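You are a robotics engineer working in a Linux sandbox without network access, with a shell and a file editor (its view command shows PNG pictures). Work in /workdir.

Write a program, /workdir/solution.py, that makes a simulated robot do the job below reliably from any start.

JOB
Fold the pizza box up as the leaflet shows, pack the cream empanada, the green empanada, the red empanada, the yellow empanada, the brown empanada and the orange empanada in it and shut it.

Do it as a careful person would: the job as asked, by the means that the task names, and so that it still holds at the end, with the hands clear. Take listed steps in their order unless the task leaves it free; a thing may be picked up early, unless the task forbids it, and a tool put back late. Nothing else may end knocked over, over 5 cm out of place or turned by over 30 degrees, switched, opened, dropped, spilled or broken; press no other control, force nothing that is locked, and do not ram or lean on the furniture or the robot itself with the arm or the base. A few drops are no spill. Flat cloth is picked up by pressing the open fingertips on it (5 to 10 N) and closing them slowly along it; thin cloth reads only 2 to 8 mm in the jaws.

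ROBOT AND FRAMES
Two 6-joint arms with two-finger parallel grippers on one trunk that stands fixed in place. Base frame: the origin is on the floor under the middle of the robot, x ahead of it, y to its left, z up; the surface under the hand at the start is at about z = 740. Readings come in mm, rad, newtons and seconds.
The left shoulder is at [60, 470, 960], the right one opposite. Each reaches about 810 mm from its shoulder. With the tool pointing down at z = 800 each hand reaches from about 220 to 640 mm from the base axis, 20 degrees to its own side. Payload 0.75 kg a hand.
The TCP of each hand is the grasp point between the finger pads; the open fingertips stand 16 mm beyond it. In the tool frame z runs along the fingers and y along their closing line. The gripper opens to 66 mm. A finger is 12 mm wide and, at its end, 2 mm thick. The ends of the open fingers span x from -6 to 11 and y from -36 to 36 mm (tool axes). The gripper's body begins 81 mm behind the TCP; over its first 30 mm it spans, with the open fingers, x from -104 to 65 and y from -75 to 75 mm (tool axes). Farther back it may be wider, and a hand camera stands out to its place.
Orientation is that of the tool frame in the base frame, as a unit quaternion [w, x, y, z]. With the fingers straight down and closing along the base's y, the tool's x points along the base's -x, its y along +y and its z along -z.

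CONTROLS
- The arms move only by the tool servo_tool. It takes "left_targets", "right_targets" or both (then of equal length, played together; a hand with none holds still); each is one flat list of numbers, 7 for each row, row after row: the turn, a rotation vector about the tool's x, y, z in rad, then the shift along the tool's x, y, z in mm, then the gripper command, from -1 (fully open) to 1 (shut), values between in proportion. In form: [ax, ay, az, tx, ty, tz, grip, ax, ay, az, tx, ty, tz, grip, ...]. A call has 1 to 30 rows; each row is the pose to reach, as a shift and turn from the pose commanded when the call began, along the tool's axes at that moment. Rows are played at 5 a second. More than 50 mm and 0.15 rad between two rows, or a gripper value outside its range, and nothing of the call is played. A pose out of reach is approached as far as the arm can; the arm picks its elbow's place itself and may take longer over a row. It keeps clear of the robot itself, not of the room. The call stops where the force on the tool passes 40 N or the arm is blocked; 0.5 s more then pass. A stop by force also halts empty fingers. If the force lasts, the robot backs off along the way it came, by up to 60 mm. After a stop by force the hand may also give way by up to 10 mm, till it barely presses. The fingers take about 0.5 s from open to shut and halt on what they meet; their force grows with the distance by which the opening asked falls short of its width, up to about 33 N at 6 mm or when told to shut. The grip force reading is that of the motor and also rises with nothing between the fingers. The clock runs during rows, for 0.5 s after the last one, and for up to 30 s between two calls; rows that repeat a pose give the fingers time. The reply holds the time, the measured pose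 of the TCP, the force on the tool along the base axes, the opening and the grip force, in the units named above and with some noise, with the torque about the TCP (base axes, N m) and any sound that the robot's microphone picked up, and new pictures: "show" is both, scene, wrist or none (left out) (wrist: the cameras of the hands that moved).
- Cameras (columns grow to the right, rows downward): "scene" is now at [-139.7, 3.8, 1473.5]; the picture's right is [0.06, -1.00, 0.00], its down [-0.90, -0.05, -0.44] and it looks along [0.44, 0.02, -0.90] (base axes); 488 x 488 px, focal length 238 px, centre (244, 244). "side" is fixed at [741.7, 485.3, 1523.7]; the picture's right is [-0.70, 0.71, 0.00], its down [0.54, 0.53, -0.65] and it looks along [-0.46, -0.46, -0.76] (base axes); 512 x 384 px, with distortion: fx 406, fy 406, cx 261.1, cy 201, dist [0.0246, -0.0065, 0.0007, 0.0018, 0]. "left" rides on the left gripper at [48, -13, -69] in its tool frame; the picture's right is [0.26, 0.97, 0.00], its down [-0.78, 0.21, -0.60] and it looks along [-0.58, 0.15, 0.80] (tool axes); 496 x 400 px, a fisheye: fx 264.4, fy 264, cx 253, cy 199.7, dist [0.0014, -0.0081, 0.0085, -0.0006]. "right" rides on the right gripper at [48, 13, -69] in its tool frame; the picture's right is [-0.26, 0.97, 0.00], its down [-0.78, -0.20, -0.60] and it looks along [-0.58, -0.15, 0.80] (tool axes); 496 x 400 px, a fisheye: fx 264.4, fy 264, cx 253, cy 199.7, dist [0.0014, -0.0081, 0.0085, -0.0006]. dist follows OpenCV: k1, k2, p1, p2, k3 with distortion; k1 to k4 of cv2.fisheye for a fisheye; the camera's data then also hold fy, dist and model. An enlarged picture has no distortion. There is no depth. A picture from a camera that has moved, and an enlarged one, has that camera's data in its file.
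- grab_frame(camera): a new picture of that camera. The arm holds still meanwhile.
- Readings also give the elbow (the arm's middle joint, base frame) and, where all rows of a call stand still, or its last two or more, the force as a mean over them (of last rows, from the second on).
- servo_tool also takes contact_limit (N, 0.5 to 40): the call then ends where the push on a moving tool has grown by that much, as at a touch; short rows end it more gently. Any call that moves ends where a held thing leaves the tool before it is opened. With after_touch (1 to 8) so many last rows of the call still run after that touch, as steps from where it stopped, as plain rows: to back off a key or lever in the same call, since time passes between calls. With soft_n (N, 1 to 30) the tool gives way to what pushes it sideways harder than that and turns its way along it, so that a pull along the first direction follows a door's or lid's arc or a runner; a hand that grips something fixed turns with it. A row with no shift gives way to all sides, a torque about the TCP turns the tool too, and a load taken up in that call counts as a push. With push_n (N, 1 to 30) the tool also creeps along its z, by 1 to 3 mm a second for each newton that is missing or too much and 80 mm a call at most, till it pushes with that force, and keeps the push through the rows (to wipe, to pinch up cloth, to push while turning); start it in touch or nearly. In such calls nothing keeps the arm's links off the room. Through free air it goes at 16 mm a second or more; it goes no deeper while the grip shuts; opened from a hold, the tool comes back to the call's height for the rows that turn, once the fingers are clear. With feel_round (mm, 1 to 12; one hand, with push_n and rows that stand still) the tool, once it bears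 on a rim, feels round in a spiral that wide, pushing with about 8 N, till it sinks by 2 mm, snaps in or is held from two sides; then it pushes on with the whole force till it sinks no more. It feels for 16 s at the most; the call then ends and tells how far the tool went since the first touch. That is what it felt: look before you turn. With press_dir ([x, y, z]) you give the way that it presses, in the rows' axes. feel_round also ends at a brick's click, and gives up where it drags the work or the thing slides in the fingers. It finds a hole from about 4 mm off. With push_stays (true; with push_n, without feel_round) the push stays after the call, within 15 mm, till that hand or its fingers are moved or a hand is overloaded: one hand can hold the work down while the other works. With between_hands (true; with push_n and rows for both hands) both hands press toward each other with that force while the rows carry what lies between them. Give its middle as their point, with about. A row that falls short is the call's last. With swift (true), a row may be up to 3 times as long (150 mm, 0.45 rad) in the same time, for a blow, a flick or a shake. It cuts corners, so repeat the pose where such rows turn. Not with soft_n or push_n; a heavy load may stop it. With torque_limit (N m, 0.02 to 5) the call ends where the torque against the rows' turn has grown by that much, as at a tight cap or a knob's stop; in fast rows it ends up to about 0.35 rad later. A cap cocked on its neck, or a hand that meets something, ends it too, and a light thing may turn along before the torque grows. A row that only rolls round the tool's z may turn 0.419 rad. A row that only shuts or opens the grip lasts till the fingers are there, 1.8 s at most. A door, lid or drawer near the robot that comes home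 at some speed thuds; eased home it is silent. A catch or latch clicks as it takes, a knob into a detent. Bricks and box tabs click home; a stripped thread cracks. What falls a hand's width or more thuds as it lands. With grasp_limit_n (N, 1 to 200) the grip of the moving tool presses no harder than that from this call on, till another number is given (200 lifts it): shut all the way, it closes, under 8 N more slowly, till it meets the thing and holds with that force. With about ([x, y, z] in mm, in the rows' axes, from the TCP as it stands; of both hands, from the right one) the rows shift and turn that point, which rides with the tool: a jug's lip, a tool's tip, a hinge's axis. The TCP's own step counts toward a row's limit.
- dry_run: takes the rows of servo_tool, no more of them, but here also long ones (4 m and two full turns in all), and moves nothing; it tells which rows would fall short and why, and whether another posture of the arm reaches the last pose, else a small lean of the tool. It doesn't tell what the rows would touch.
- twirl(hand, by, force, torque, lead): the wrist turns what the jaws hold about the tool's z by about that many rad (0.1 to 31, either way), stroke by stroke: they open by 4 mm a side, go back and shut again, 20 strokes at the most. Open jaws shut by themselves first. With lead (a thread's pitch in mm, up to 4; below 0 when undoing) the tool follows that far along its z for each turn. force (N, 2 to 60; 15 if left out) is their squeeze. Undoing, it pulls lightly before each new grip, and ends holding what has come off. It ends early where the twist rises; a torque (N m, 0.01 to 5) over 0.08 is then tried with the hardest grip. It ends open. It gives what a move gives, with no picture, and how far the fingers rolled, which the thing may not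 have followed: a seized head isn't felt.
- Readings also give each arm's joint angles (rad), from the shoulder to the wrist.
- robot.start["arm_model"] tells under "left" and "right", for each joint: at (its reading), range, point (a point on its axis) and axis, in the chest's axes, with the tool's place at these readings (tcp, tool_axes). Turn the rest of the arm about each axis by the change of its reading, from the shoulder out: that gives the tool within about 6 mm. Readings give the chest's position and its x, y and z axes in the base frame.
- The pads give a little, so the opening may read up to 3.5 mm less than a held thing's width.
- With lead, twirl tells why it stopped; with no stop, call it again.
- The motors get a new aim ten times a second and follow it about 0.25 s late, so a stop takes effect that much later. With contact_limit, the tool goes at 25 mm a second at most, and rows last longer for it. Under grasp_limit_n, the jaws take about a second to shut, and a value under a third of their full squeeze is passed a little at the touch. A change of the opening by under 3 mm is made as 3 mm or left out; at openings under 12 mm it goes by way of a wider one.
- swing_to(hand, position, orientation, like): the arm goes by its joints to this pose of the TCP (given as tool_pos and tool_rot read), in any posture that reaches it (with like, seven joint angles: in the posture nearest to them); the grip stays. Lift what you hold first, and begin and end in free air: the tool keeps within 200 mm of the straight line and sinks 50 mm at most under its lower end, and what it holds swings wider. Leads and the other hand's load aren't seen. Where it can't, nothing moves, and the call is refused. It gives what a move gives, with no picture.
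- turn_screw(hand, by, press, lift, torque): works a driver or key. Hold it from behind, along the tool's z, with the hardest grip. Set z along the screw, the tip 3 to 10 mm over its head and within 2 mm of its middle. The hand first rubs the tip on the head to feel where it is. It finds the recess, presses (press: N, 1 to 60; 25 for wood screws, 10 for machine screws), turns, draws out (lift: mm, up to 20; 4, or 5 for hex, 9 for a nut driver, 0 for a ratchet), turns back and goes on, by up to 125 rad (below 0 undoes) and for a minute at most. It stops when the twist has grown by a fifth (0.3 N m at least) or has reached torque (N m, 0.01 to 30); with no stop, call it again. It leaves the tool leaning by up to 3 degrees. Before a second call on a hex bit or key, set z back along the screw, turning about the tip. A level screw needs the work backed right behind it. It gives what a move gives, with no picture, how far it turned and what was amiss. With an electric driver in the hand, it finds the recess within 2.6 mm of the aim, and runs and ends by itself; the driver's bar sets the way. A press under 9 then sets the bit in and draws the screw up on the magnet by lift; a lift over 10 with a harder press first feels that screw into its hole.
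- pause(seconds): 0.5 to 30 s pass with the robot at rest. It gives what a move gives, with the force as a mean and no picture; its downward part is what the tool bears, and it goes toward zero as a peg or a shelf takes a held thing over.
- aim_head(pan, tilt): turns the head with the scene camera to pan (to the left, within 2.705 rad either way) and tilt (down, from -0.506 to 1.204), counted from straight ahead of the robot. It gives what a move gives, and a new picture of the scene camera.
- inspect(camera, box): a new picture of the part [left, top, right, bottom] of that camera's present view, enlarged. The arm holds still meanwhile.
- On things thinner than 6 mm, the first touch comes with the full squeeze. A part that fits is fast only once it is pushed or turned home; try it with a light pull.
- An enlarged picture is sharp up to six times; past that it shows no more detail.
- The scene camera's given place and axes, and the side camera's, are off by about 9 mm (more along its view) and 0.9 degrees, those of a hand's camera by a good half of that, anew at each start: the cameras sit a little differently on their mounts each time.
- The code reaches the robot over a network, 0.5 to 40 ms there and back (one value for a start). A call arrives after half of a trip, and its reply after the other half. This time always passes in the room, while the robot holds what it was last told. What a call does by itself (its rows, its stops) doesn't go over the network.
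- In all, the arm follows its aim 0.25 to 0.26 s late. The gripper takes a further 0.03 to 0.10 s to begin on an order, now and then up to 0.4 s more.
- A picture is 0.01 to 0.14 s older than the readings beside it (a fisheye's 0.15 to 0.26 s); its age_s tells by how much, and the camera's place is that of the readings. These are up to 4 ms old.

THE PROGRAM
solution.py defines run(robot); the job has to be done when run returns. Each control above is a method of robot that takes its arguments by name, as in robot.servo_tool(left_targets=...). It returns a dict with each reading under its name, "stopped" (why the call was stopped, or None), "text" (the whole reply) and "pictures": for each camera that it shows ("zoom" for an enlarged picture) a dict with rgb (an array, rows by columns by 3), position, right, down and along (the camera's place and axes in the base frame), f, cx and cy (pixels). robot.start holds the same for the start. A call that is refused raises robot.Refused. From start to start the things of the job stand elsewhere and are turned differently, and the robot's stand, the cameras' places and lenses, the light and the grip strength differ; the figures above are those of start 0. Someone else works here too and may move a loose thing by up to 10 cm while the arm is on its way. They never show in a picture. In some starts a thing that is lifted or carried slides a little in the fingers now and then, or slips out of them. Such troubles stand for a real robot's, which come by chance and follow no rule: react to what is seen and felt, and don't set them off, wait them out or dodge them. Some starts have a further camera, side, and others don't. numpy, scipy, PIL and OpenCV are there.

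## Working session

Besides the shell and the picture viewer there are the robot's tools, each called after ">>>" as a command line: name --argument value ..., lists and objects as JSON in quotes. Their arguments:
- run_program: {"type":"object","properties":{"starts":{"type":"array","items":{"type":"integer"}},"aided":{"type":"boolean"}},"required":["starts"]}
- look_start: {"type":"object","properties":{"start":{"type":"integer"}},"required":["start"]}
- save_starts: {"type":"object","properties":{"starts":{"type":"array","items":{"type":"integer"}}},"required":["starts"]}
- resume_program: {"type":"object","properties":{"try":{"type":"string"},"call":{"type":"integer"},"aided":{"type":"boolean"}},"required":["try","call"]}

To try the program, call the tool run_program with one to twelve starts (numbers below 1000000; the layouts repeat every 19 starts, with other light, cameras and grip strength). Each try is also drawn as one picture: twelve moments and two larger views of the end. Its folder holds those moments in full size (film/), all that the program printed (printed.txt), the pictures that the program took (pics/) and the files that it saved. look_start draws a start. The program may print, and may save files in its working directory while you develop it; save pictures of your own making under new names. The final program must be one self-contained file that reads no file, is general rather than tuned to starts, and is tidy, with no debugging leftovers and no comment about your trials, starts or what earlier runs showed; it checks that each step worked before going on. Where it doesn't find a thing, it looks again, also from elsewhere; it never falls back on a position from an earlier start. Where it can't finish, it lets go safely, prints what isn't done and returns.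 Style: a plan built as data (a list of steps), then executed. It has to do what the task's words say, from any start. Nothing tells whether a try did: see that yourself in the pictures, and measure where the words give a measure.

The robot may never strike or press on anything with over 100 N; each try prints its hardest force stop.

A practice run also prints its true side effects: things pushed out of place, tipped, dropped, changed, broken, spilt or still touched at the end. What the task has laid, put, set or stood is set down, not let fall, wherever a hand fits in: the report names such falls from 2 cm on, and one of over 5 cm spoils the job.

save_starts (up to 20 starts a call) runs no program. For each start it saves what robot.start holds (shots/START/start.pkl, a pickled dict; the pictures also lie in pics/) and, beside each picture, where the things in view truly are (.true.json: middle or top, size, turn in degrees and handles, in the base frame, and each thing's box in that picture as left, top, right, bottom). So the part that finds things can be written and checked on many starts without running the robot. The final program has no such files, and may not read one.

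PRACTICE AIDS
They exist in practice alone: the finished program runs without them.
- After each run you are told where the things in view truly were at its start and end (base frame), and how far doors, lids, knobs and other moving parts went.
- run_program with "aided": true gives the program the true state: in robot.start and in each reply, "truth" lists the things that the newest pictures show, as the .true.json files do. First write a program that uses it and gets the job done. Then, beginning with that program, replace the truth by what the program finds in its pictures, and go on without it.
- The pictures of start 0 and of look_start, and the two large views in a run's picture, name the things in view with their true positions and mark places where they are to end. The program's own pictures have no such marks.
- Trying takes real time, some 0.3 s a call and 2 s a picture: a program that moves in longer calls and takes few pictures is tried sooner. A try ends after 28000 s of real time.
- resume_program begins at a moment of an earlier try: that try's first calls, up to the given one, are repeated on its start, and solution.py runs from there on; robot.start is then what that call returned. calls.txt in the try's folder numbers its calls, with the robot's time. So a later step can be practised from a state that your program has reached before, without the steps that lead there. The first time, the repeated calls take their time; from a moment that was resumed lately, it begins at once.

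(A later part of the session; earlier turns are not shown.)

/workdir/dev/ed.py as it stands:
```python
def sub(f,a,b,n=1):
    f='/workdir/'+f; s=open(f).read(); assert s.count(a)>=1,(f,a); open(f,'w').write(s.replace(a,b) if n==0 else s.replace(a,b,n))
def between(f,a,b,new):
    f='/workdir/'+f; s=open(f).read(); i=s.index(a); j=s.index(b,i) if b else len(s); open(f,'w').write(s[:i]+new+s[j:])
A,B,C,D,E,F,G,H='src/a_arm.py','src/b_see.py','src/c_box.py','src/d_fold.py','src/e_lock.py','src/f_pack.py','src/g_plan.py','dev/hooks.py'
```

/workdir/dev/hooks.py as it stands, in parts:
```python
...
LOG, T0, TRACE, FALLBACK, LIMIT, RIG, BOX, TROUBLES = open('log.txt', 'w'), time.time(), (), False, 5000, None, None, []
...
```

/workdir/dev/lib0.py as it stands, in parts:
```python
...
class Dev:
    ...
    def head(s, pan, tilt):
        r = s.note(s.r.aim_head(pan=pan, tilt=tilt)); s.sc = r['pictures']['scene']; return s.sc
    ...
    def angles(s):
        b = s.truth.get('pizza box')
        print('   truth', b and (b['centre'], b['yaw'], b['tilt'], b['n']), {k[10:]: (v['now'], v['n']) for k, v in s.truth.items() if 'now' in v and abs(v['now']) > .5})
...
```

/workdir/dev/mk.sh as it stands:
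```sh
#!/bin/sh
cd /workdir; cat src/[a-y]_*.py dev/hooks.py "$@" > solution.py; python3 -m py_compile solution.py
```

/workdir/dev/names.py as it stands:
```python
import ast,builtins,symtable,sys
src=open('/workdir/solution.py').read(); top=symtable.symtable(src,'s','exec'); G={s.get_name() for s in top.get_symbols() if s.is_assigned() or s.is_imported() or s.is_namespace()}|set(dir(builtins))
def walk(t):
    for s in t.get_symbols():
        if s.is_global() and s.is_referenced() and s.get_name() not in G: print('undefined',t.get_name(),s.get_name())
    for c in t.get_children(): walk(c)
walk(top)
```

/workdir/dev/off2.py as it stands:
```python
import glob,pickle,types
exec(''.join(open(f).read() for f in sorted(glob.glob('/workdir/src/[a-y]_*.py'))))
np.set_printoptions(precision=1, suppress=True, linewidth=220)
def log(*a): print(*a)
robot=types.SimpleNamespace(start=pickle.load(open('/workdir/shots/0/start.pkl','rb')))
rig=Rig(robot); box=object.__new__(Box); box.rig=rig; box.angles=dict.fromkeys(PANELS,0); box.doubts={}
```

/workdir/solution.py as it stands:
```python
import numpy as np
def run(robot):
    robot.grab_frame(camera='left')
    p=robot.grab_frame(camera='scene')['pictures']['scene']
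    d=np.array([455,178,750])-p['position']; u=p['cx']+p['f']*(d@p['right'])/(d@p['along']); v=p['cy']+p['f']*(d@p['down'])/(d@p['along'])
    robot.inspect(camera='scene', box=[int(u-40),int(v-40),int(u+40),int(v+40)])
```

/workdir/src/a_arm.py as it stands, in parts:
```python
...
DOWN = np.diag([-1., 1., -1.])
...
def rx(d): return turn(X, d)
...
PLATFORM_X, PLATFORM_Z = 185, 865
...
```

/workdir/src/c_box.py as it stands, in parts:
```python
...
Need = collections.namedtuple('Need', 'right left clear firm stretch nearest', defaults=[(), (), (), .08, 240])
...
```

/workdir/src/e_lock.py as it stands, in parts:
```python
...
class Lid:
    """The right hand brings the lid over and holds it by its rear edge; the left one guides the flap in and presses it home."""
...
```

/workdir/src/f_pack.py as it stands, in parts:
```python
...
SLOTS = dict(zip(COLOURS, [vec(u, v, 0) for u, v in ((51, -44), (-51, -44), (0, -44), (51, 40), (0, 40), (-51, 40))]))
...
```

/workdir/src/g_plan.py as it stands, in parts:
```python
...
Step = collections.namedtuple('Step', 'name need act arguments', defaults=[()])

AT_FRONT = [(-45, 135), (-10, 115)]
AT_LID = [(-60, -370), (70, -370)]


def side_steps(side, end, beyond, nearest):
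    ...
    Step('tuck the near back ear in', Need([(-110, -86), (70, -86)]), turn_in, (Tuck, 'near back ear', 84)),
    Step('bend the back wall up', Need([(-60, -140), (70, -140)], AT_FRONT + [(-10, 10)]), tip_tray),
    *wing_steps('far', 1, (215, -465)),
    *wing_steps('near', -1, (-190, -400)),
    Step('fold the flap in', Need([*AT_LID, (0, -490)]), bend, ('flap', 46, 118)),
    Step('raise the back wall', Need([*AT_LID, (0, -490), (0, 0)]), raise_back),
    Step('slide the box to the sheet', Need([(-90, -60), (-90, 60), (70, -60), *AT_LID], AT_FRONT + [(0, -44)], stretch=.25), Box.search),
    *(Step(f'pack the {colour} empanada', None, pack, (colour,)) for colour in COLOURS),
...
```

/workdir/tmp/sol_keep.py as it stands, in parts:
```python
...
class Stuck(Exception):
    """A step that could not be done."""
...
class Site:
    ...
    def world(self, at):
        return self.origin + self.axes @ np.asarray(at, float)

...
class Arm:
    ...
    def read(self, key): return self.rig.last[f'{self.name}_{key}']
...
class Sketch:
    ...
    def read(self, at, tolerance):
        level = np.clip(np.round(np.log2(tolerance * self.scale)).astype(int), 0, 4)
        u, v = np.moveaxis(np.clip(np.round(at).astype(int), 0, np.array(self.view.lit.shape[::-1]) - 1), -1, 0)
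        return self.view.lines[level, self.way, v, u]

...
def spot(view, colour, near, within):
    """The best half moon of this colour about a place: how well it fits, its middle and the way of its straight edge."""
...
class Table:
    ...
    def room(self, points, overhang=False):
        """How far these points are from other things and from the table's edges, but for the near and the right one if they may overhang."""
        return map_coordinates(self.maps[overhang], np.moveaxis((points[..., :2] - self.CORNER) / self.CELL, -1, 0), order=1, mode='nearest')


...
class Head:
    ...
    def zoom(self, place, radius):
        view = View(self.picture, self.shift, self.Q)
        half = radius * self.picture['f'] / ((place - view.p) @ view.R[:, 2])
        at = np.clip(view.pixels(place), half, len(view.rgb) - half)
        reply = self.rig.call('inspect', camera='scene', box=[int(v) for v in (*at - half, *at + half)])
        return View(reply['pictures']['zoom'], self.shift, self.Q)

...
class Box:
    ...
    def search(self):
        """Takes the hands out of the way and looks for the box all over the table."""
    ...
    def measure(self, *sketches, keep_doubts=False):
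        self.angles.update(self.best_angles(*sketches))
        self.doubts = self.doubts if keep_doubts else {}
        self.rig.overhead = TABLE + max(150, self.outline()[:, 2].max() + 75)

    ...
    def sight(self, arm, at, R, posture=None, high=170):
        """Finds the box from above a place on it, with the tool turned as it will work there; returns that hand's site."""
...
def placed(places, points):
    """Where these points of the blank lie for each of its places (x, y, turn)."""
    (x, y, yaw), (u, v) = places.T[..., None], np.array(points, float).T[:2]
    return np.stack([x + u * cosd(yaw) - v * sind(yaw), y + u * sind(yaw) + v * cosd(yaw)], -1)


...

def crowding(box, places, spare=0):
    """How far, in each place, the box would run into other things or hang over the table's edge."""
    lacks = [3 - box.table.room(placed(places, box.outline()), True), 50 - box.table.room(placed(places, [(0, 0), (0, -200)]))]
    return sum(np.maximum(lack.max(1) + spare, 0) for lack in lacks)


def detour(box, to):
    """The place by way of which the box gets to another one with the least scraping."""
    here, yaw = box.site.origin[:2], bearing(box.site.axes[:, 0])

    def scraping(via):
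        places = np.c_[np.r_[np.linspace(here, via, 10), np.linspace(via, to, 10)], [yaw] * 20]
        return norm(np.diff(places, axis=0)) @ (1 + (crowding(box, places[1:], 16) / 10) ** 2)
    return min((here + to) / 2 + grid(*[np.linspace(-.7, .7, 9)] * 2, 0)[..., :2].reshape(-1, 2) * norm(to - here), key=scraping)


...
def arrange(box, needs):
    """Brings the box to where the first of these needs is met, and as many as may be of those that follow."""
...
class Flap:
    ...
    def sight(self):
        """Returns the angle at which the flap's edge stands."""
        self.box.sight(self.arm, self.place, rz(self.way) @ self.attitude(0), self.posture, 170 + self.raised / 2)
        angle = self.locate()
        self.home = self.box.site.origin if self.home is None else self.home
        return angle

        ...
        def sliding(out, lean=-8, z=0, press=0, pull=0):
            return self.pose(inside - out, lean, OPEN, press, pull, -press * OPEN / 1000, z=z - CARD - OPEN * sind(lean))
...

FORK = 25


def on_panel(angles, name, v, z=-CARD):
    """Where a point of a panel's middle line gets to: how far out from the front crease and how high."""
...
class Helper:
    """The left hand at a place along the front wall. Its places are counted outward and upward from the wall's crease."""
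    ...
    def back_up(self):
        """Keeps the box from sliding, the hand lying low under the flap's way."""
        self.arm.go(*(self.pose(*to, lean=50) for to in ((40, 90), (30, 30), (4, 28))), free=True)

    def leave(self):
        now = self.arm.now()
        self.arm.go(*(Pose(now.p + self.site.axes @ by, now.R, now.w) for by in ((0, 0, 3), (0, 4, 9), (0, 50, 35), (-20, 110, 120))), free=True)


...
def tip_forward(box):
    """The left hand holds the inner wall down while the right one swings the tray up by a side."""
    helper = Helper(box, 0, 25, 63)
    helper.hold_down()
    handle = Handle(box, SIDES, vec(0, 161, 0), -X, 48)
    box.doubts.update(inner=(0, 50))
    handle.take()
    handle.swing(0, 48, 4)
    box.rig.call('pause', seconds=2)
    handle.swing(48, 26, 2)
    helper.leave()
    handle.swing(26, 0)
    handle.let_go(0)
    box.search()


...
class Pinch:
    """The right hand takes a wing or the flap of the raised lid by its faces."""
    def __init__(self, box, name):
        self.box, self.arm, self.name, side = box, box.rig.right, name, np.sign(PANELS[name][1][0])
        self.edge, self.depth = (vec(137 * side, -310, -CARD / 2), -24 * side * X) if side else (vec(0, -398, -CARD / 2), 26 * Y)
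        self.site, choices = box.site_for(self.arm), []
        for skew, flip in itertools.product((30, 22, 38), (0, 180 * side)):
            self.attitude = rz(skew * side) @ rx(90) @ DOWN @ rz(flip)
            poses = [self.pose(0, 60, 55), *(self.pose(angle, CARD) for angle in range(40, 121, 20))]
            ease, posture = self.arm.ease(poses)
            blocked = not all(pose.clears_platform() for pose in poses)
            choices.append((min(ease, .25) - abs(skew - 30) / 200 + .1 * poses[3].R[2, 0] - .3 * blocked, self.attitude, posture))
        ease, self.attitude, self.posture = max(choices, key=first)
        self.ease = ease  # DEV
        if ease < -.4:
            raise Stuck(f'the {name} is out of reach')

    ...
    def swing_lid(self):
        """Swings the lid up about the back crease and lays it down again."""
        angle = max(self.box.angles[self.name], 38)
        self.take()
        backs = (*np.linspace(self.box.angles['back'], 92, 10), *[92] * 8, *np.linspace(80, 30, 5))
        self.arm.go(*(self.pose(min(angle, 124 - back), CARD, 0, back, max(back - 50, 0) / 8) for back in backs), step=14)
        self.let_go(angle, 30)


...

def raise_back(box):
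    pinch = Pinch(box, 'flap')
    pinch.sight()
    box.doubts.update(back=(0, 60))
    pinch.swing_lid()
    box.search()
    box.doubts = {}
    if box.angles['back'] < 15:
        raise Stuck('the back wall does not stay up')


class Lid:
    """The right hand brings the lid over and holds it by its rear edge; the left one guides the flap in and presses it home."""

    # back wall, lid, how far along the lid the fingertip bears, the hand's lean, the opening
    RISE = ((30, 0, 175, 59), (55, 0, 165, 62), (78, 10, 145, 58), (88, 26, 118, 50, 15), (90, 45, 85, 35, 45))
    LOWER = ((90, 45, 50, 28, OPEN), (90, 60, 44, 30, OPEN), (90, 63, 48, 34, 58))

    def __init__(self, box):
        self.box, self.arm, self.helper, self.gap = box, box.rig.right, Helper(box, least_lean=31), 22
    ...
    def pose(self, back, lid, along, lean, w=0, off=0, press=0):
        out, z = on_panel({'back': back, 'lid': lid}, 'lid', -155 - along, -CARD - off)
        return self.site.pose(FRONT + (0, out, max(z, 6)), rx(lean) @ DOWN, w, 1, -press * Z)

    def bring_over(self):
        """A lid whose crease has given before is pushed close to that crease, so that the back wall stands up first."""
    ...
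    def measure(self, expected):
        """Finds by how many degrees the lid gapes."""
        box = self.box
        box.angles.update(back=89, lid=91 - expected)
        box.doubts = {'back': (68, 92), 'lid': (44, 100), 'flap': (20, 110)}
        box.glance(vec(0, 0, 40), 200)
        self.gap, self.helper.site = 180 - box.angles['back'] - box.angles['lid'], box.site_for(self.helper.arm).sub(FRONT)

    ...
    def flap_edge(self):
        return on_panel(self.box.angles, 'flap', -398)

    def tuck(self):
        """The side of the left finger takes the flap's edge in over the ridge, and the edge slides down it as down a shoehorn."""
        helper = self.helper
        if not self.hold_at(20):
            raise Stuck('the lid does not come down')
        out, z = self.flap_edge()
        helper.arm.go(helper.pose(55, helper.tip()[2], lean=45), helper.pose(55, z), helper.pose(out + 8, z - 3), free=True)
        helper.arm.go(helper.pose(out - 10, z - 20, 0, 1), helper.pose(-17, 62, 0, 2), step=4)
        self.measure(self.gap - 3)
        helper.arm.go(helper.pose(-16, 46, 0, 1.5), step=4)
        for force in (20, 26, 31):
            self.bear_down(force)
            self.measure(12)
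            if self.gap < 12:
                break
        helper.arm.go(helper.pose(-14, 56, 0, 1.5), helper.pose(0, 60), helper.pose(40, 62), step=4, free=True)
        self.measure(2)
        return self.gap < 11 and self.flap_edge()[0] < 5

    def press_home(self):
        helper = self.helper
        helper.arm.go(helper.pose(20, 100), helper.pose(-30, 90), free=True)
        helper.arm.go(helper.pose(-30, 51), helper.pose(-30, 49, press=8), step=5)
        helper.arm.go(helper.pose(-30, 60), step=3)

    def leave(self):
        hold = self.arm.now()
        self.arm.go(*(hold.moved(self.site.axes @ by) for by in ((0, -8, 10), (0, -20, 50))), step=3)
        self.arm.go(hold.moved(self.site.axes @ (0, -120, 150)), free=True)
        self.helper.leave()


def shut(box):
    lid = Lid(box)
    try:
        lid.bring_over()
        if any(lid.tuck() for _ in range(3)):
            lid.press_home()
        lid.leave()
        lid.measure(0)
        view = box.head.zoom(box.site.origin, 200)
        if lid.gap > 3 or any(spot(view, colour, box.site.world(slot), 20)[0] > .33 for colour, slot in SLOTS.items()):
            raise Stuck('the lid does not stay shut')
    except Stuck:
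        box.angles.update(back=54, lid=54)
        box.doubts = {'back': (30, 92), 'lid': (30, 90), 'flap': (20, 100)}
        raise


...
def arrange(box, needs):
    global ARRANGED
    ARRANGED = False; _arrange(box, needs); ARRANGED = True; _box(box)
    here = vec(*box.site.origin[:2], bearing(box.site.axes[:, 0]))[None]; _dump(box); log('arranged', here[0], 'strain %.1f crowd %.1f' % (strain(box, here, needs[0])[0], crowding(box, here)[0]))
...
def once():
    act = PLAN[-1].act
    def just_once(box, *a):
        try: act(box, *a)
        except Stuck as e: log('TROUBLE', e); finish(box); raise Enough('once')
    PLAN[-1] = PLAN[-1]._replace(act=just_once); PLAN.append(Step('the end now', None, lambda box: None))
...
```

```bash
cd /workdir; cat src/f_pack.py; cat src/a_arm.py
```

```text
# ---------------------------------------------------------------- packing

SLOTS = dict(zip(COLOURS, [vec(u, v, 0) for u, v in ((51, -44), (-51, -44), (0, -44), (51, 40), (0, 40), (-51, 40))]))
HAND_OVER = SLOTS['orange']
SOFT_GRIP, CARRY, NUDGE = 5.5, 70, 38
# the hand's lean along the empanada, its cant across it and its skew, the plainest first
HOLDS = sorted(itertools.product((0, 10, 20, 30, 42), (0, 7, -7), (0, 14, -14)), key=lambda hold: np.abs(hold) @ (1, 1.5, .9))


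def find_all(box):
    whole = box.head.whole()
    middle = np.median([spot(whole, name, vec(470, 100), 250)[1] for name in COLOURS], 0)
    view = box.head.zoom(middle, 220)
    return {name: spot(view, name, middle, 150)[1] for name in COLOURS}


def free_blank(box):
    """If the sheet lies on the blank's end, the left hand holds it between the empanadas while the right one draws the blank out."""
    def covered():
        return -box.table.room(np.array([box.site.world((u, 207, 0)) for u in range(-96, 97, 12)]), True).min()
    arm, depth = box.rig.left, covered()
    if depth > 0:
        empanadas = np.array(list(find_all(box).values()))
        places = empanadas.mean(0) + grid(*[np.arange(-44, 45, 4)] * 2, 0).reshape(-1, 3)
        place = max(places, key=lambda at: min(norm(empanadas - at).min(), 44) + box.site.local(at)[1] / 10)
        R = rx(-12) @ DOWN
        arm.travel(ROOM.pose(place + Z * 110, R, 0))
        arm.go(ROOM.pose(place + Z * 25, R, 0), free=True)
        arm.bear(arm.touch(ROOM.pose(place + Z * 6, R, 0, force=-5 * Z), 35))
        drag(box, box.site.world((0, -depth - 35, 0))[:2], 30)
        arm.go(ROOM.pose(place + Z * 110, R, 0), free=True)
        box.search()
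        box.table = Table(box.head.whole(), box.site.origin)
        if covered() > 0:
            raise Stuck('the sheet still lies on the blank')


def nudge_sheet(box):
    """If the sheet keeps the box at the end of the left arm's reach, the right hand pushes it a little way by its rim."""
    arm = box.rig.right
    if box.table.room(grid((330, 380, 430), [-135], 0)).min() > 0:
        return
    box.empanadas = box.empanadas or find_all(box)
    home = np.mean(list(box.empanadas.values()), 0)
    rim = next(at for at in vec(*home[:2], TABLE) - np.outer(range(0, 400, 3), Y) if box.table.room(at[None]) > 0)
    site = box.site_for(arm).sub(box.site.local(rim), -bearing(box.site.axes[:, 0]))
    push = -8
    for _ in range(3):
        moved = norm(np.mean(list(find_all(box).values()), 0) - home)
        log('nudge', rim, push, moved)  # DEV
        if moved < NUDGE - 9:
            push += NUDGE - moved
            arm.travel(site.pose((0, -16, 110), DOWN, 0))
            arm.go(site.pose((0, -16, 25), DOWN, 0), free=True)
            z = site.local(arm.touch(site.pose((0, -16, 10), DOWN, 0)).tip())[2]
            arm.go(*(site.pose((0, v, z), DOWN, 0, force=(0, 4, -3)) for v in (-16, push)), site.pose((0, push - 8, z + 20), DOWN, 0), step=4)
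            arm.park()
    box.empanadas, box.table = {}, Table(box.head.whole(), box.site.origin)


def find(box, colour):
    """Where an empanada lies, the way of its straight edge and the fingers' room beside it, as the scene camera shows it."""
    for arm in box.rig.arms:
        arm.park()
    box.empanadas = box.empanadas or find_all(box)
    near = box.empanadas[colour]
    for within, least in ((24, .28), (130, .33), (300, .33)):
        view = box.head.zoom(near, max(within + 60, 200))
        score, place, way = spot(view, colour, near, within)
        log('find', colour, within, '%.2f' % score, place, way, nearest(place))  # DEV
        if score > least:
            box.empanadas[colour] = place
            return place, way, finger_room(box, view, colour, way)
    raise Stuck(f'the {colour} empanada is not to be seen')


def finger_room(box, view, colour, way):
    """How far to either side of an empanada's middle the fingertips best come down, clear of it and of its neighbours."""
    place, reach = box.empanadas[colour], np.arange(23, 32)
    others = [spot(view, name, at, 20)[1:] for name, at in box.empanadas.items() if name != colour and norm(at - place) < 110]
    sides = []
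    for e in (-1, 1):
        tips = place + grid((-9, 0, 9), e * reach, 0) @ rz(way).T
        sides.append(e * reach[np.min([reach - 17, *(-half_moon(tips - at, its).max(0) for at, its in others)], 0).argmax()])
    return sides


def plan_carry(box, place, way, slot, turned=90):
    """The hand, its posture and its turns at the empanada and at the slot that make the easiest carry; None if there is none."""
    for least, (lean, cant, skew) in itertools.product((.14, .06), HOLDS):
        choices = []
        for arm, flip, flop in itertools.product(box.rig.arms, (0, 180), (0, 180)):
            at_slot = rz(turned + flop) @ rx(cant) @ ry(-min(lean, 30)) @ DOWN
            start = ROOM.pose(place, rz(way + flip + skew) @ rx(cant) @ ry(-lean) @ DOWN, OPEN)
            end = box.site.pose(slot, at_slot, OPEN)
            if start.clears_platform() and end.clears_platform():
                ease, posture = arm.ease([start, *(start.blend(end, t).moved(Z * CARRY) for t in (0, .33, .67, 1)), end])
                choices.append((min(ease, .4 - norm(logr(start.R.T @ end.R)) / 50), arm, posture, start.R, at_slot, slot))
        if choices and max(map(first, choices)) > least:
            return max(choices, key=first)[1:]
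    return None


def plan_relay(box, place, way):
    """A carry to the free place on the sheet that is nearest to the right arm, and turned for that arm's longest reach."""
    shoulder = box.site.local(box.rig.right.points[0])
    slot = min((box.site.local(at) * (1, 1, 0) + Z for at in [place, *box.vacant]), key=lambda at: norm(at - shoulder))
    return plan_carry(box, place, way, slot, bearing(slot - shoulder))


def carry(box, colour, way, sides, arm, posture, at_pick, in_box, slot):
    place, w = box.empanadas[colour], sides[1] - sides[0]
    arm.travel(ROOM.pose(place + Z * 110, at_pick, OPEN), posture)
    site = Site(arm.error[:3], tilt=expr(arm.error[3:]))
    arm.go(site.pose(place + Z * 50, at_pick, OPEN), free=True)
    view, tip = arm.view(), arm.now().tip()
    view.R, view.p = site.tilt.T @ view.R, site.local(tip + (view.p - tip) @ site.tilt)
    score, place, seen = spot(view, colour, place, 26)
    log('near', colour, arm.name, '%.2f' % score, place, seen, nearest(place), 'lean %.0f' % np.degrees(np.arccos(min(-at_pick[2, 2], 1))), slot)  # DEV
    if score < .18 or abs(sind(seen - way)) > .4:
        raise Stuck(f'the {colour} empanada is not where it was')
    R, place = rz(wrap(2 * (seen - way)) / 4) @ at_pick, place + rz(way) @ Y * np.mean(sides)
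    arm.go(site.pose(place + Z * 22, R, w), site.pose(place + Z * 4, R, w), step=12, free=True)
    rest = arm.touch(site.pose(place, R, w), 15).moved(Z * 2)
    grasp = Pose(rest.p, rest.R, 36, jaw=0)
    arm.go(rest, rows=2)
    arm.go(grasp, grasp, rows=5, jaw_step=OPEN, grasp_limit_n=SOFT_GRIP)
    log('   grasp', site.local(arm.now().tip()), 'w%.1f g%.1f' % (arm.now().w, arm.grip()))  # DEV
    site = box.site_for(arm)
    if (arm.now().w < 20 or arm.go(grasp.moved(Z * CARRY), step=14, slips=0)
            or arm.go(site.pose(slot + Z * CARRY, in_box, 36, jaw=0), step=24, free=True, slips=0) or arm.now().w < 20):
        raise Stuck(f'the {colour} empanada has slipped')
    if not box.look(arm, (8, 8, 3, 1, 1, 1), .4) and box.track(spread=(50, 50, .5, .2, .2, 6)):
        arm.go(box.site_for(arm).pose(slot + Z * CARRY, in_box, 36, jaw=0), step=24, free=True)
        box.look(arm, (8, 8, 3, 1, 1, 1), .4)
    site = box.site_for(arm)
    arm.go(*(site.pose(slot + Z * z, in_box, 36, jaw=0) for z in (CARRY - 15, 25)), step=14, free=True)
    arm.go(site.pose(slot + Z * 5, in_box, 36, jaw=0), step=7)
    log('   set', site.local(arm.now().tip()), 'w%.1f g%.1f' % (arm.now().w, arm.grip()), arm.force())  # DEV
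    w = arm.now().w + 11
    box.empanadas[colour] = box.site.world(slot + Z * 7)
    arm.go(*(site.pose(slot + Z * z, in_box, w) for z in (5, 30, 110)), rows=3, free=True)


def pack(box, colour):
    """Carries an empanada to its slot, by way of the last slot where no one hand reaches both it and its own."""
    for _ in range(4):
        place, way, sides = find(box, colour)
        box.search()
        if norm((box.site.local(place) - SLOTS[colour])[:2]) < 16:
            return
        plan = plan_carry(box, place, way, SLOTS[colour]) or plan_carry(box, place, way, HAND_OVER) or plan_relay(box, place, way)
        if not plan:
            raise Stuck(f'the {colour} empanada is out of reach')
        carry(box, colour, way, sides, *plan)
        box.vacant += [place] * bool(box.site.local(place)[1] > FRONT[1])
    raise Stuck(f'the {colour} empanada does not stay in its place')


def count(box):
    """Packs again whatever has not stayed in the box."""
    for colour in COLOURS:
        pack(box, colour)
import collections
import contextlib
import functools
import itertools
import re

import cv2
import numpy as np
from scipy.ndimage import distance_transform_edt, map_coordinates
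from scipy.spatial.transform import Rotation

# ---------------------------------------------------------------- geometry (mm, degrees)

X, Y, Z = np.eye(3)
DOWN = np.diag([-1., 1., -1.])
TIP = np.array([5.4, 0, 16])
OPEN = 66
TABLE = 740
CARD = 3


class Stuck(Exception):
    """A step that could not be done."""


def vec(*v): return np.array(v, float)
def norm(v, axis=-1): return np.linalg.norm(v, axis=axis)
def unit(v): return np.asarray(v, float) / norm(v)
def sind(d): return np.sin(np.radians(d))
def cosd(d): return np.cos(np.radians(d))
def bearing(v): return np.degrees(np.arctan2(v[1], v[0]))
def wrap(d): return (d + 180) % 360 - 180
def expr(v): return Rotation.from_rotvec(np.asarray(v, float)).as_matrix()
def logr(R): return Rotation.from_matrix(R).as_rotvec()
def turn(axis, d): return expr(unit(axis) * np.radians(d))
def rx(d): return turn(X, d)
def ry(d): return turn(Y, d)
def rz(d): return turn(Z, d)
def floats(v): return [float(x) for x in v]
def first(items): return items[0]
def last(items): return items[-1]


class Pose:
    """Place and turn of the TCP, the opening, the opening to ask for, and the wrench the hand is to exert."""

    def __init__(self, p, R, w, load=np.zeros(6), jaw=None):
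        self.p, self.R, self.w, self.load = np.array(p, float), R, w, load
        self.jaw = w if jaw is None else jaw

    def tip(self, finger=0):
        return self.p + self.R @ (TIP + Y * finger * self.w / 2)

    def clears_platform(self):
        x, _, z = (self.p + BODY @ self.R.T).T
        return ((x > PLATFORM_X) | (z > PLATFORM_Z)).all()

    def moved(self, shift):
        return Pose(self.p + shift, self.R, self.w, self.load, self.jaw)

    def blend(self, other, t):
        def mix(a, b): return a + (b - a) * t
        return Pose(mix(self.p, other.p), self.R @ expr(logr(self.R.T @ other.R) * t), mix(self.w, other.w),
                    mix(self.load, other.load), mix(self.jaw, other.jaw))


class Site:
    """A level frame in which a hand's poses are given; tilt makes up for the error in that hand's reading."""

    def __init__(self, origin=np.zeros(3), axes=np.eye(3), tilt=np.eye(3)):
        self.origin, self.axes, self.tilt = origin, axes, tilt

    def sub(self, at, way=0):
        return Site(self.world(at), self.axes @ rz(way), self.tilt)

    def world(self, at):
        return self.origin + self.axes @ np.asarray(at, float)

    def local(self, point):
        return (point - self.origin) @ self.axes

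    def pose(self, at, R, w, finger=0, force=(0, 0, 0), moment=(0, 0, 0), jaw=None):
        """The pose that has one fingertip (or, for finger 0, the middle between the tips) at a place."""
        R = self.tilt @ self.axes @ R
        lever, force = R @ (TIP + Y * finger * w / 2), self.axes @ force
        load = np.r_[force, np.cross(lever / 1000, force) + self.axes @ moment]
        return Pose(self.world(at) - lever, R, w, load, jaw)


ROOM = Site()

# ---------------------------------------------------------------- arms

JOINTS = [0, 1, 3, 4, 5, 6]
SPRING = vec(68, 330, 190, 70, 80, 25)              # N m per rad
STICK = vec(3.7, 11.3, 9.5, 5, 3, 8) / 1000         # rad that a joint lags by its friction
SAG = vec(0, 36, 20, 50, 45, 0) / 1000              # rad per metre of lever under the hand's weight

# how far the six joints' readings, the scene camera's place and aim and the hand camera's aim may be off, and a single look
CAUSES = np.r_[np.radians((.9, .4, .4, 2.5, 2.2, 3)), 8, 8, 4, np.radians((.4, .4, .9, .35, .35, .35))]
SCATTER = np.r_[2.5, 2.5, 1.5, np.radians((.4, .4, .3))]
CLEAR_TIPS = .42

BODY = np.array([(x, y, z) for z in (-81, -111) for x, y in ((-104, 0), (65, 0), (0, 75), (0, -75))])
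PLATFORM_X, PLATFORM_Z = 185, 865
PARK = {'left': vec(330, 400, 1030), 'right': vec(300, -620, 1050)}


class Arm:
    """One arm. Its orders lead the wanted poses by what the soft joints will give."""

    def __init__(self, rig, name):
        self.rig, self.name = rig, name
        model, chest = rig.arm_model[name], np.array(rig.last['chest position'])
        self.axes = [unit(model['axis'][j]) for j in JOINTS]
        self.points = [chest + model['point'][j] for j in JOINTS]
        self.rest, self.limits = np.array(model['at'])[JOINTS], np.array(model['range'])[JOINTS]
        self.tcp, self.frame = chest + model['tcp'], Rotation.from_matrix(np.array(model['tool_axes']).T).as_matrix()
        self.length, self.hand = norm(np.diff(np.array(self.points)[[1, 2, 4]], axis=0)).sum(), norm(self.tcp - self.points[4])
        self.lag, self.lead, self.stick = np.zeros(6), np.zeros(6), 1
        self.mount, self.mount_merit = np.zeros(3), .2
        self.error, self.causes, self.doubt = np.zeros(6), 0 * CAUSES, np.diag(CAUSES ** 2)
        self.goal = self.now()
        self.sync()

    def read(self, key): return self.rig.last[f'{self.name}_{key}']
    def joints(self): return np.array(self.read('joint angles'))[JOINTS]
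    def force(self): return np.array(self.read('wrist_force'))
    def grip(self): return self.read('finger_force')

    def now(self):
        w, x, y, z = self.read('tool_rot')
        return Pose(self.read('tool_pos'), Rotation.from_quat([x, y, z, w]).as_matrix(), self.read('width'))

    def view(self):
        self.rig.call('pause', seconds=.6)
        picture = self.rig.call('grab_frame', camera=self.name)['pictures'][self.name]
        if self.mount_merit < CLEAR_TIPS and self.now().w > OPEN - 3:
            self.mount, self.mount_merit = max((self.mount, self.mount_merit), mount_error(View(picture), self.now()), key=last)
        return View(picture, self.now().R @ self.mount)

    def find_mount(self):
        """Turns the parked hand till its camera sees the fingertips against something light."""
        for roll, lean in ((50, 0), (0, -25), (0, 0), (50, -25), (-50, 0)):
            if self.mount_merit < CLEAR_TIPS:
                self.travel(Pose(PARK[self.name], rz(roll) @ ry(lean) @ DOWN, OPEN))
                self.view()
                log('mount', self.name, roll, self.mount, '%.2f' % self.mount_merit)  # DEV

    def effects(self):
        """What each cause of error does to the reading of the tool's place and turn in the present posture."""
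        _, R, J = self.forward(self.joints())
        return np.c_[np.r_[J[:3] * 1000, J[3:]], np.eye(6), np.r_[0 * R, R]]

    def likely_error(self):
        """The shift and turn by which this hand's reading is likely off, and the doubt in them."""
        H = self.effects()
        return H @ self.causes, np.sqrt(np.diag(H @ self.doubt @ H.T))

    def note_error(self, error):
        H, self.error = self.effects(), error
        gain = self.doubt @ H.T @ np.linalg.inv(H @ self.doubt @ H.T + np.diag(SCATTER ** 2))
        self.causes, self.doubt = self.causes + gain @ (error - H @ self.causes), self.doubt - gain @ H @ self.doubt

    def sync(self):
        now = self.now()
        self.order = Pose(now.p + self.lead[:3] * 1000, expr(self.lead[3:]) @ now.R, now.w, jaw=self.goal.jaw)

    def resync(self):
        """After a stop the orders count from another pose; the motors' effort tells how far that leads the hand."""
        J = self.forward(self.joints())[2]
        self.lead = J @ (SAG * J[2] - J.T @ np.r_[self.force(), self.read('moment')] / SPRING)
        self.sync()

    def forward(self, q):
        R, t, joints = np.eye(3), np.zeros(3), []
        for axis, point, angle in zip(self.axes, self.points, q - self.rest):
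            a, p = R @ axis, R @ point + t
            Q = expr(a * angle)
            R, t = Q @ R, Q @ (t - p) + p
            joints.append((a, p))
        tcp, (axes, points) = R @ self.tcp + t, np.moveaxis(joints, 1, 0)
        return tcp, R @ self.frame, np.c_[np.cross(axes, tcp - points) / 1000, axes].T

    def solve(self, pose, q):
        for _ in range(25):
            p, R, J = self.forward(q)
            error = np.r_[(pose.p - p) / 1000, logr(pose.R @ R.T)]
            if np.abs(error).max() < 5e-5:
                break
            step = J.T @ np.linalg.solve(J @ J.T + 1e-6 * np.eye(6), error)
            q = q + step * min(1, .4 / np.abs(step).max())
        return q, J, np.abs(error).max() < 1e-3

    def ease(self, poses):
        """How far (rad) the joints stay from their ends along these poses, and the posture for the first."""
        if max(norm(pose.p - self.hand * pose.R[:, 2] - self.points[1]) for pose in poses) > self.length - 6:
            return -9, None
        q = vec(-np.radians(bearing(poses[0].p - self.points[0])), .3, 1.4, 0, 1.4, 0)
        q[5] = np.radians(bearing(self.forward(q)[1].T @ poses[0].R[:, 0]))
        path = []
        for pose in poses:
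            q, _, reached = self.solve(pose, q)
            if not reached:
                return -9, None
            path.append(q)
        choices = []
        for wrist in (np.array(path), path * vec(1, 1, 1, 1, -1, 1) + vec(0, 0, 0, np.pi, 0, np.pi)):
            wrist -= 2 * np.pi * np.round((wrist.max(0) + wrist.min(0)) / 4 / np.pi)
            choices.append((min((wrist - self.limits[:, 0]).min(), (self.limits[:, 1] - wrist).min(), np.abs(wrist[:, 4]).min()), wrist[0]))
        return max(choices, key=lambda choice: choice[0] - abs(choice[1][3]) / 50)

    def above(self, pose):
        """The pose raised over all that stands on the table, and drawn toward the shoulder if it is out of reach there."""
        inward = unit((self.points[0] - pose.p) * (1, 1, 0))
        raised = [Pose(pose.p + Z * max(self.rig.overhead - pose.p[2], 0) + inward * by, pose.R, OPEN) for by in (0, 25, 50, 90, -40)]
        return next((at for at in raised if self.ease([at])[0] > .12), raised[0])

    def travel(self, pose, posture=None):
        """Goes to a pose in free air, over all that stands on the table and with the wrist wound as in this posture."""
        posture, here = self.ease([pose])[1] if posture is None else posture, self.goal
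        if posture is None:
            raise Stuck(f'the {self.name} hand does not reach that far')
        if np.abs(posture - self.joints())[[3, 5]].max() > 1.2 or norm(pose.p - here.p) > 130:
            start, end = self.above(here), self.above(pose)
            if start.p[2] > here.p[2] + 10:
                self.go(start, step=45, free=True)
            for t in (.25, .5, .75, 1):
                posture = self.solve(pose.blend(end, t), posture)[0]
            x, y, z, w = Rotation.from_matrix(end.R).as_quat()
            self.rig.call('swing_to', hand=self.name, position=floats(end.p), orientation=floats((w, x, y, z)),
                          like=floats(np.insert(posture, 2, 0)))
            self.order = self.goal = Pose(end.p, end.R, self.goal.w, jaw=self.goal.jaw)
            self.lag, self.stick = np.zeros(6), 1
        self.go(pose, step=40, free=True, grasp_limit_n=200)
        self.error = self.likely_error()[0]

    def park(self):
        if norm(self.goal.p - PARK[self.name]) > 30:
            self.travel(Pose(PARK[self.name], DOWN, OPEN))

    def withdraw(self):
        """Lets go and backs out along the fingers from wherever the hand is."""
        now, self.stick = self.now(), 1
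        if now.p[2] < self.rig.overhead - 10:
            w = min(now.w + 14, OPEN)
            self.go(Pose(now.p, now.R, w), Pose(now.p - 80 * now.R[:, 2], now.R, w), step=12, rows=3, free=True)

    def follow(self, poses):
        """The Jacobian, the joints' lag and their longest step at each of these poses."""
        (q, J, _), lag = self.solve(self.goal, self.joints()), self.lag
        states = [(J, lag, 0)]
        for pose in poses:
            after, J, _ = self.solve(pose, q)
            lag, stride, q = np.clip(lag + (after - q) / .002, -1, 1), np.abs(after - q).max(), after
            states.append((J, lag, stride))
        return states

    def rub(self, *poses):
        """The force that the joints' friction adds to the reading: now, or after these poses."""
        J, lag, _ = self.follow(poses)[-1]
        return -np.linalg.solve(J.T, SPRING * STICK * self.stick * lag)[:3]

    def go(self, *way, step=30., turn_step=5., rows=1, jaw_step=25., free=False, slips=3, **options):
        """Moves through the poses and returns why it stopped, if it did.

        free says that the hand ends in free air, slips how often it goes on after the card has left the fingers."""
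        poses = []
        for a, b in zip((self.goal, *way), way):
            n = int(np.ceil(max(rows, norm(b.p - a.p) / step, np.degrees(norm(logr(a.R.T @ b.R))) / turn_step,
                                abs(b.jaw - a.jaw) / jaw_step, norm(b.load - a.load) / 10)))
            poses += [a.blend(b, (i + 1) / n) for i in range(n)]
        orders, before = [], self.order
        for pose, (J, self.lag, stride) in zip(poses, self.follow(poses)[1:]):
            self.lead = J @ (STICK * self.stick * self.lag + SAG * J[2] + J.T @ pose.load / SPRING)
            order = Pose(pose.p + self.lead[:3] * 1000, expr(self.lead[3:]) @ pose.R, pose.w, jaw=pose.jaw)
            n = 1 + int(max(norm(order.p - before.p) / 48, norm(logr(before.R.T @ order.R)) / .145,
                            min(stride / .12, 4) * pose.load.any()))
            orders += [(before.blend(order, (i + 1) / n), pose) for i in range(n)]
            before = order
        while orders:
            part, base = orders[:30], self.order
            flat = [v for o, _ in part for v in (*logr(base.R.T @ o.R), *(o.p - base.p) @ base.R, np.clip(1 - o.jaw / 33, -1, 1))]
            reply = self.rig.call('servo_tool', **{self.name + '_targets': floats(flat)}, **options)
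            row = re.search(r'stopped in row (\d+)', reply['text'])
            played = int(row[1]) if row else len(part)
            (self.order, self.goal), orders = part[played - 1], orders[played:]
            if 'commanded pose is now the measured' in reply['text'] or 'out of reach' in reply['text']:
                now = self.now()
                self.goal = Pose(now.p, now.R, now.w, jaw=self.goal.jaw)
                for arm in self.rig.arms:
                    arm.resync()
            if slips and 'held thing' in reply['text']:
                for arm in self.rig.arms:
                    if arm.goal.load.any():
                        arm.go(arm.goal, slips=0)
                return self.go(*(pose for _, pose in orders or part[-1:]), jaw_step=jaw_step, free=free, slips=slips - 1, **options)
            if reply['stopped'] or 'out of reach' in reply['text']:
                return reply['stopped'] or 'out of reach'
        if free:
            self.sync()
        return None

    def settle(self, site, finger, pose=None):
        """Shifts the site so that the place where this fingertip has come to rest is the place that the pose meant."""
        pose = pose or self.goal
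        shift = self.now().tip(finger) - pose.tip(finger)
        site.origin, self.goal = site.origin + shift, pose.moved(shift)

    def touch(self, pose, depth=30):
        """Lowers the hand from this pose till it no longer follows; returns the pose at the height where it rests."""
        light = Pose(pose.p, pose.R, pose.w, jaw=pose.jaw)
        self.go(light)
        for down in range(5, depth + 6, 5):
            before = self.now().p[2]
            if self.go(light.moved(-Z * down), rows=2) or (before - self.now().p[2] < 2 and self.force()[2] > 5):
                return pose.moved(Z * (self.now().p[2] - pose.p[2]))
        raise Stuck('the fingers met nothing')

    def bear(self, pose, most=33, rounds=5):
        """Goes to a loaded pose and corrects the load till the reading shows its downward force."""
        wanted, scale = -pose.load[2], .85
        for _ in range(rounds):
            if self.go(Pose(pose.p, pose.R, pose.w, pose.load * scale, pose.jaw), rows=2, slips=0):
                return False
            missing = min(wanted - self.force()[2], most - norm(self.force()))
            if missing < 2.5:
                return True
            scale += min(.7 * missing, 10) / wanted
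        return False


class Rig:
    def __init__(self, robot):
        self.robot, self.last, self.arm_model = robot, robot.start, robot.start['arm_model']
        self.arms = self.left, self.right = Arm(self, 'left'), Arm(self, 'right')
        self.clicks, self.overhead = 0, TABLE + 150

    def call(self, tool, **arguments):
        reply = getattr(self.robot, tool)(**arguments)
        if 'right_tool_pos' in reply:
            self.last = reply
        self.clicks += sum(line.count('click') for line in reply['text'].splitlines() if line.startswith('heard'))
        return reply
```

```bash
cd /workdir; cp -r src old/src10; cat > /tmp/e.py <<'EOF'
exec(open('dev/ed.py').read())
sub(E,"return self.gap < 11 and self.flap_edge()[0] < 5","return self.gap < 2 or (self.gap < 11 and self.flap_edge()[0] < 5)")
sub(E,"max(z, 6)), rx(lean)","max(z, 19)), rx(lean)")
between(E,"def shut(box):",None,'''def is_shut(box):
    view = box.head.zoom(box.site.origin, 200)
    return (box.angles['back'] + box.angles['lid'] > 177
            and all(spot(view, colour, box.site.world(slot), 20)[0] < .33 for colour, slot in SLOTS.items()))


def shut(box):
    if is_shut(box):
        return
    lid = Lid(box)
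    try:
        lid.bring_over()
        if any(lid.tuck() for _ in range(3)):
            lid.press_home()
        lid.leave()
        lid.measure(0)
        if not is_shut(box):
            raise Stuck('the lid does not stay shut')
    except Stuck:
        box.angles.update(back=54, lid=54)
        box.doubts = {'back': (30, 92), 'lid': (30, 96), 'flap': (20, 100)}
        raise
''')
between(E,"def raise_back(box):","class Lid:",'''def raise_back(box):
    """A back wall that has sprung back too far is swung up by the lid, while the left hand keeps the box from sliding."""
    if box.angles['back'] < 17:
        helper, pinch = Helper(box), Pinch(box, 'flap')
        pinch.sight()
        helper.back_up()
        box.doubts.update(back=(0, 60), lid=(0, 24), flap=(0, 40))
        pinch.swing_lid()
        helper.leave()
        box.search()
        box.doubts = {}
    if box.angles['back'] < 10:
        raise Stuck('the back wall does not stay up')


''')
sub(E,"backs = (*np.linspace(self.box.angles['back'], 92, 10), *[92] * 8, *np.linspace(80, 30, 5))","backs = (*np.linspace(self.box.angles['back'], 80, 10), *[80] * 8, *np.linspace(70, 30, 5))")
sub(E,"itertools.product((30, 22, 38), (0, 180 * side))","itertools.product((30, 22, 38, 14), (0, 180 * side))")
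sub(E,"abs(skew - 30) / 200","(skew - 30) ** 2 / 1600")
sub(E,'''    helper = Helper(box, 0, 25, 63)
''','''    box.sight(box.rig.right, (0, -60), DOWN)
    helper = Helper(box, 0, 25, 63)
''')
sub(G,"""    Step('raise the back wall', Need([*AT_LID, (0, -490), (0, 0)]), raise_back),
""","")
sub(G,"""Need([(-60, -140), (70, -140)], AT_FRONT + [(-10, 10)]), tip_tray),
""","""Need([(-60, -140), (70, -140), (-100, -330)], AT_FRONT + [(-10, 10)]), tip_tray),
    Step('raise the back wall', None, raise_back),
""")
sub(E,'''        helper, pinch = Helper(box), Pinch(box, 'flap')
''','''        arrange(box, [Need([*AT_LID, (0, -490)], AT_FRONT)])
        helper, pinch = Helper(box), Pinch(box, 'flap')
''')
sub(G,'''AT_FRONT = [(-45, 135), (-10, 115)]
AT_LID = [(-60, -370), (70, -370)]

''','')
sub(E,'''FORK = 25
''','''FORK = 25
AT_FRONT = [(-45, 135), (-10, 115)]
AT_LID = [(-60, -370), (70, -370)]
''')
between(C,"def crowding(","def detour(",'''def crowding(box, places, spare=0):
    """How far, in each place, the box would run into other things or the robot's platform, or hang over the table's edge."""
    outline = box.outline()
    rim = placed(places, outline)
    lacks = [3 - box.table.room(rim, True), (PLATFORM_X + 5 - rim[..., 0]) - 999 * (outline[:, 2] < 15),
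             50 - box.table.room(placed(places, [(0, 0), (0, -200)]))]
    return sum(np.maximum(lack.max(1) + spare, 0) for lack in lacks)


''')
EOF
python3 /tmp/e.py; head -12 src/g_plan.py; cat dev/plansim.py; cat dev/x1.py; ls runs/147_start71/state_* | tr '\n' ' '; grep -a "STEP\|arranged" runs/147_start71/log.txt | sed -n '30,60p' | cut -c1-110
```

```text
# ---------------------------------------------------------------- the plan

Step = collections.namedtuple('Step', 'name need act arguments', defaults=[()])


def side_steps(side, end, beyond, nearest):
    """The long crease is too stiff to start from flat, so the side is first lifted by a raised ear."""
    ear, corner, edge = (vec(*FLAPS[f'{side} {part}'][2]) for part in (f'{end} ear', 'corner', 'side'))
    out = np.sign(edge) * (1, 0)
    need = Need([corner + beyond * out, edge + beyond * out], clear=[(-out[0] * u, v) for u, v in ((135, 160), (147, -200), (147, -340))],
exec(open('/workdir/dev/off2.py').read())
import sys
src=open('/workdir/dev/hooks.py').read(); exec(src[src.index('def _back'):src.index('STEP, ARRANGED, RESUME')])
def load(n):
    for run in sorted(glob.glob('/workdir/runs/1[1-9]*_start*'))[::-1]:
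        if int(run.split('start')[-1])%19!=n: continue
        fs=sorted(glob.glob(run+'/state_*.pkl'),key=lambda f:int(f.split('_')[-1][:-4]))
        if not fs or not fs[0].endswith('_2.pkl'): continue
        for f in fs[:3]:
            st=_back(pickle.load(open(f,'rb'))[3])
            if st.get('table'): return st
def drag(box,to): box.site=Site(vec(*to,743),box.site.axes); OUT.append('d')
def swivel(box,wall,yaw): box.site=Site(box.site.origin,rz(yaw)); OUT.append('s')
AFTER={'raise the far side':{'far side':85},'raise the near side':{'near side':85},'fold the inner':{'inner':70},'raise the front':{'front':40},'roll the':{'front':90,'top':90,'inner':90,'far side':90,'near side':90},'bend the back':{'back':14},'far wing':{'far wing':90},'near wing':{'near wing':90},'the flap':{'flap':55},'raise the back':{'back':33,'lid':10}}
for e in ('near front','near back','far front','far back'): AFTER['turn the '+e]={e+' ear':75}
for n in range(19):
    st=load(n)
    if not st: print(n,'none'); continue
    vars(box).update(st); box.angles=dict.fromkeys(PANELS,0); T=box.table
    P=grid(np.arange(0,1000,5),np.arange(-1200,700,5),0); part=(T.maps[0]>0)|(P[...,0]<T.NEAR_STRIP)|(P[...,1]<T.RIGHT_STRIP)
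    T.maps[1]=5*(distance_transform_edt(part)-distance_transform_edt(~part))
    cov=-T.room(np.array([box.site.world((u,207,0)) for u in range(-96,97,12)]),True).min()
    line='%2d '%n; moves=0
    if cov>0: box.site=box.site.sub((0,-cov-35,0))
    for i,s in enumerate(PLAN):
        if s.need:
            OUT=[]
            try: arrange(box,[l.need for l in PLAN[i:] if l.need])
            except Stuck: OUT.append('STUCK')
            here=vec(*box.site.origin[:2],bearing(box.site.axes[:,0]))[None]; a,b=strain(box,here,s.need._replace(stretch=0))[0],crowding(box,here)[0]; moves+=len(OUT)
            L=norm(placed(here,AT_FRONT)-(60,470)).max()
            e=1
            try:
                if s.act is fold: f=Flap(box,s.arguments[0]); e=f.arm.ease([f.pose(30*(l>0),l,46) for l in range(-8,45,7)])[0]
                if s.act is turn_in: f=s.arguments[0](box,s.arguments[1]); e=f.arm.ease([f.pose(*t) for t in f.SWEEP])[0]
                if s.act is bend: e=Pinch(box,s.arguments[0]).ease+.1
            except Stuck: e=-9
            nm=''.join(w[0] for w in s.name.split() if w!='the')[:5]
            if a+b>6 or e<.12 or 'roll' in s.name or 'STUCK' in OUT or 'slide' in s.name: line+=' %s:%s(%d,%d,%d)%s%s%s'%(nm,''.join(OUT),*here[0],'!%d/%d'%(a,b) if a+b>6 else '','L%d'%L if s.need.left else '','e%.2f'%e if e<.12 else '')
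        for k,v in AFTER.items():
            if k in s.name: box.angles.update(v)
    print(line,'moves',moves)
RESUME=('145_start84',550); TRACE=('raise the front',)
def setup(robot):
    between('raise the front','raise the front'); once()
runs/147_start71/state_120.pkl runs/147_start71/state_149.pkl runs/147_start71/state_162.pkl runs/147_start71/state_19.pkl runs/147_start71/state_2.pkl runs/147_start71/state_245.pkl runs/147_start71/state_274.pkl runs/147_start71/state_305.pkl runs/147_start71/state_372.pkl runs/147_start71/state_394.pkl runs/147_start71/state_406.pkl runs/147_start71/state_428.pkl runs/147_start71/state_440.pkl runs/147_start71/state_459.pkl runs/147_start71/state_479.pkl runs/147_start71/state_502.pkl runs/147_start71/state_51.pkl runs/147_start71/state_531.pkl runs/147_start71/state_576.pkl runs/147_start71/state_589.pkl runs/147_start71/state_620.pkl runs/147_start71/state_64.pkl runs/147_start71/state_682.pkl runs/147_start71/state_701.pkl runs/147_start71/state_713.pkl runs/147_start71/state_733.pkl runs/147_start71/state_763.pkl runs/147_start71/state_772.pkl runs/147_start71/state_778.pkl runs/147_start71/state_787.pkl runs/147_start71/state_791.pkl runs/147_start71/state_800.pkl runs/147_start71/state_804.pkl 620 STEP roll the front wall over  sim 893 real 1555 [334 -289 4 t0] fs=76 ns=81 front=32 top=3 inner=78 ffe=6
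620 arranged [ 326.1 -289.6    4.3] strain 3.7 crowd 0.0
682 STEP tuck the far back ear in  sim 984 real 1740 [333 -277 3 t0] fs=89 ns=89 front=90 top=82 inner=97 ffe=
682 arranged [ 324.8 -276.3    3.3] strain 0.0 crowd 0.0
701 STEP tuck the near back ear in  sim 1014 real 1796 [343 -281 3 t0] fs=89 ns=89 front=90 top=82 inner=97 ff
713 arranged [ 355.3 -223.2    3.3] strain 0.0 crowd 0.0
733 STEP bend the back wall up  sim 1062 real 1876 [348 -221 3 t0] fs=89 ns=89 front=90 top=82 inner=97 ffe=90
733 arranged [ 339.8 -220.8    2.7] strain 13.1 crowd 0.0
763 STEP bend the far wing up  sim 1113 real 1957 [351 -231 3 t0] fs=89 ns=89 front=90 top=82 inner=97 back=14
763 arranged [ 343.2 -230.9    2.7] strain 0.0 crowd 0.0
772 STEP bend the far wing up 1 sim 1129 real 1978 [351 -230 3 t0] fs=89 ns=89 front=90 top=82 inner=97 back=1
778 arranged [ 343.  -229.7    2.9] strain 0.0 crowd 0.0
787 STEP bend the far wing up 2 sim 1153 real 2010 [351 -230 3 t1] fs=89 ns=89 front=90 top=82 inner=97 back=1
791 arranged [ 342.8 -229.5    3. ] strain 0.0 crowd 0.0
800 STEP bend the far wing up 3 sim 1174 real 2044 [350 -230 3 t0] fs=89 ns=89 front=90 top=82 inner=97 back=9
804 arranged [ 342.7 -229.5    3. ] strain 0.0 crowd 0.0
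```

```bash
cd /workdir; cat > dev/x1.py <<'EOF'
RESUME=('147_start71',763); TRACE=('raise the back',)
def setup(robot):
    between('raise the back','fold the flap'); once()
EOF
sh dev/mk.sh dev/x1.py; python3 dev/names.py; (timeout 570 python3 dev/plansim.py > tmp/plansim.txt 2>&1 &) ; cut -c1-170 runs/149_start75/log.txt | head -40; ls runs/149_start75/pics | grep png | tr '\n' ' '
```

```text
973_left.png 974_scene.png 975_zoom.png cut: runs/149_start75/log.txt: No such file or directory
```

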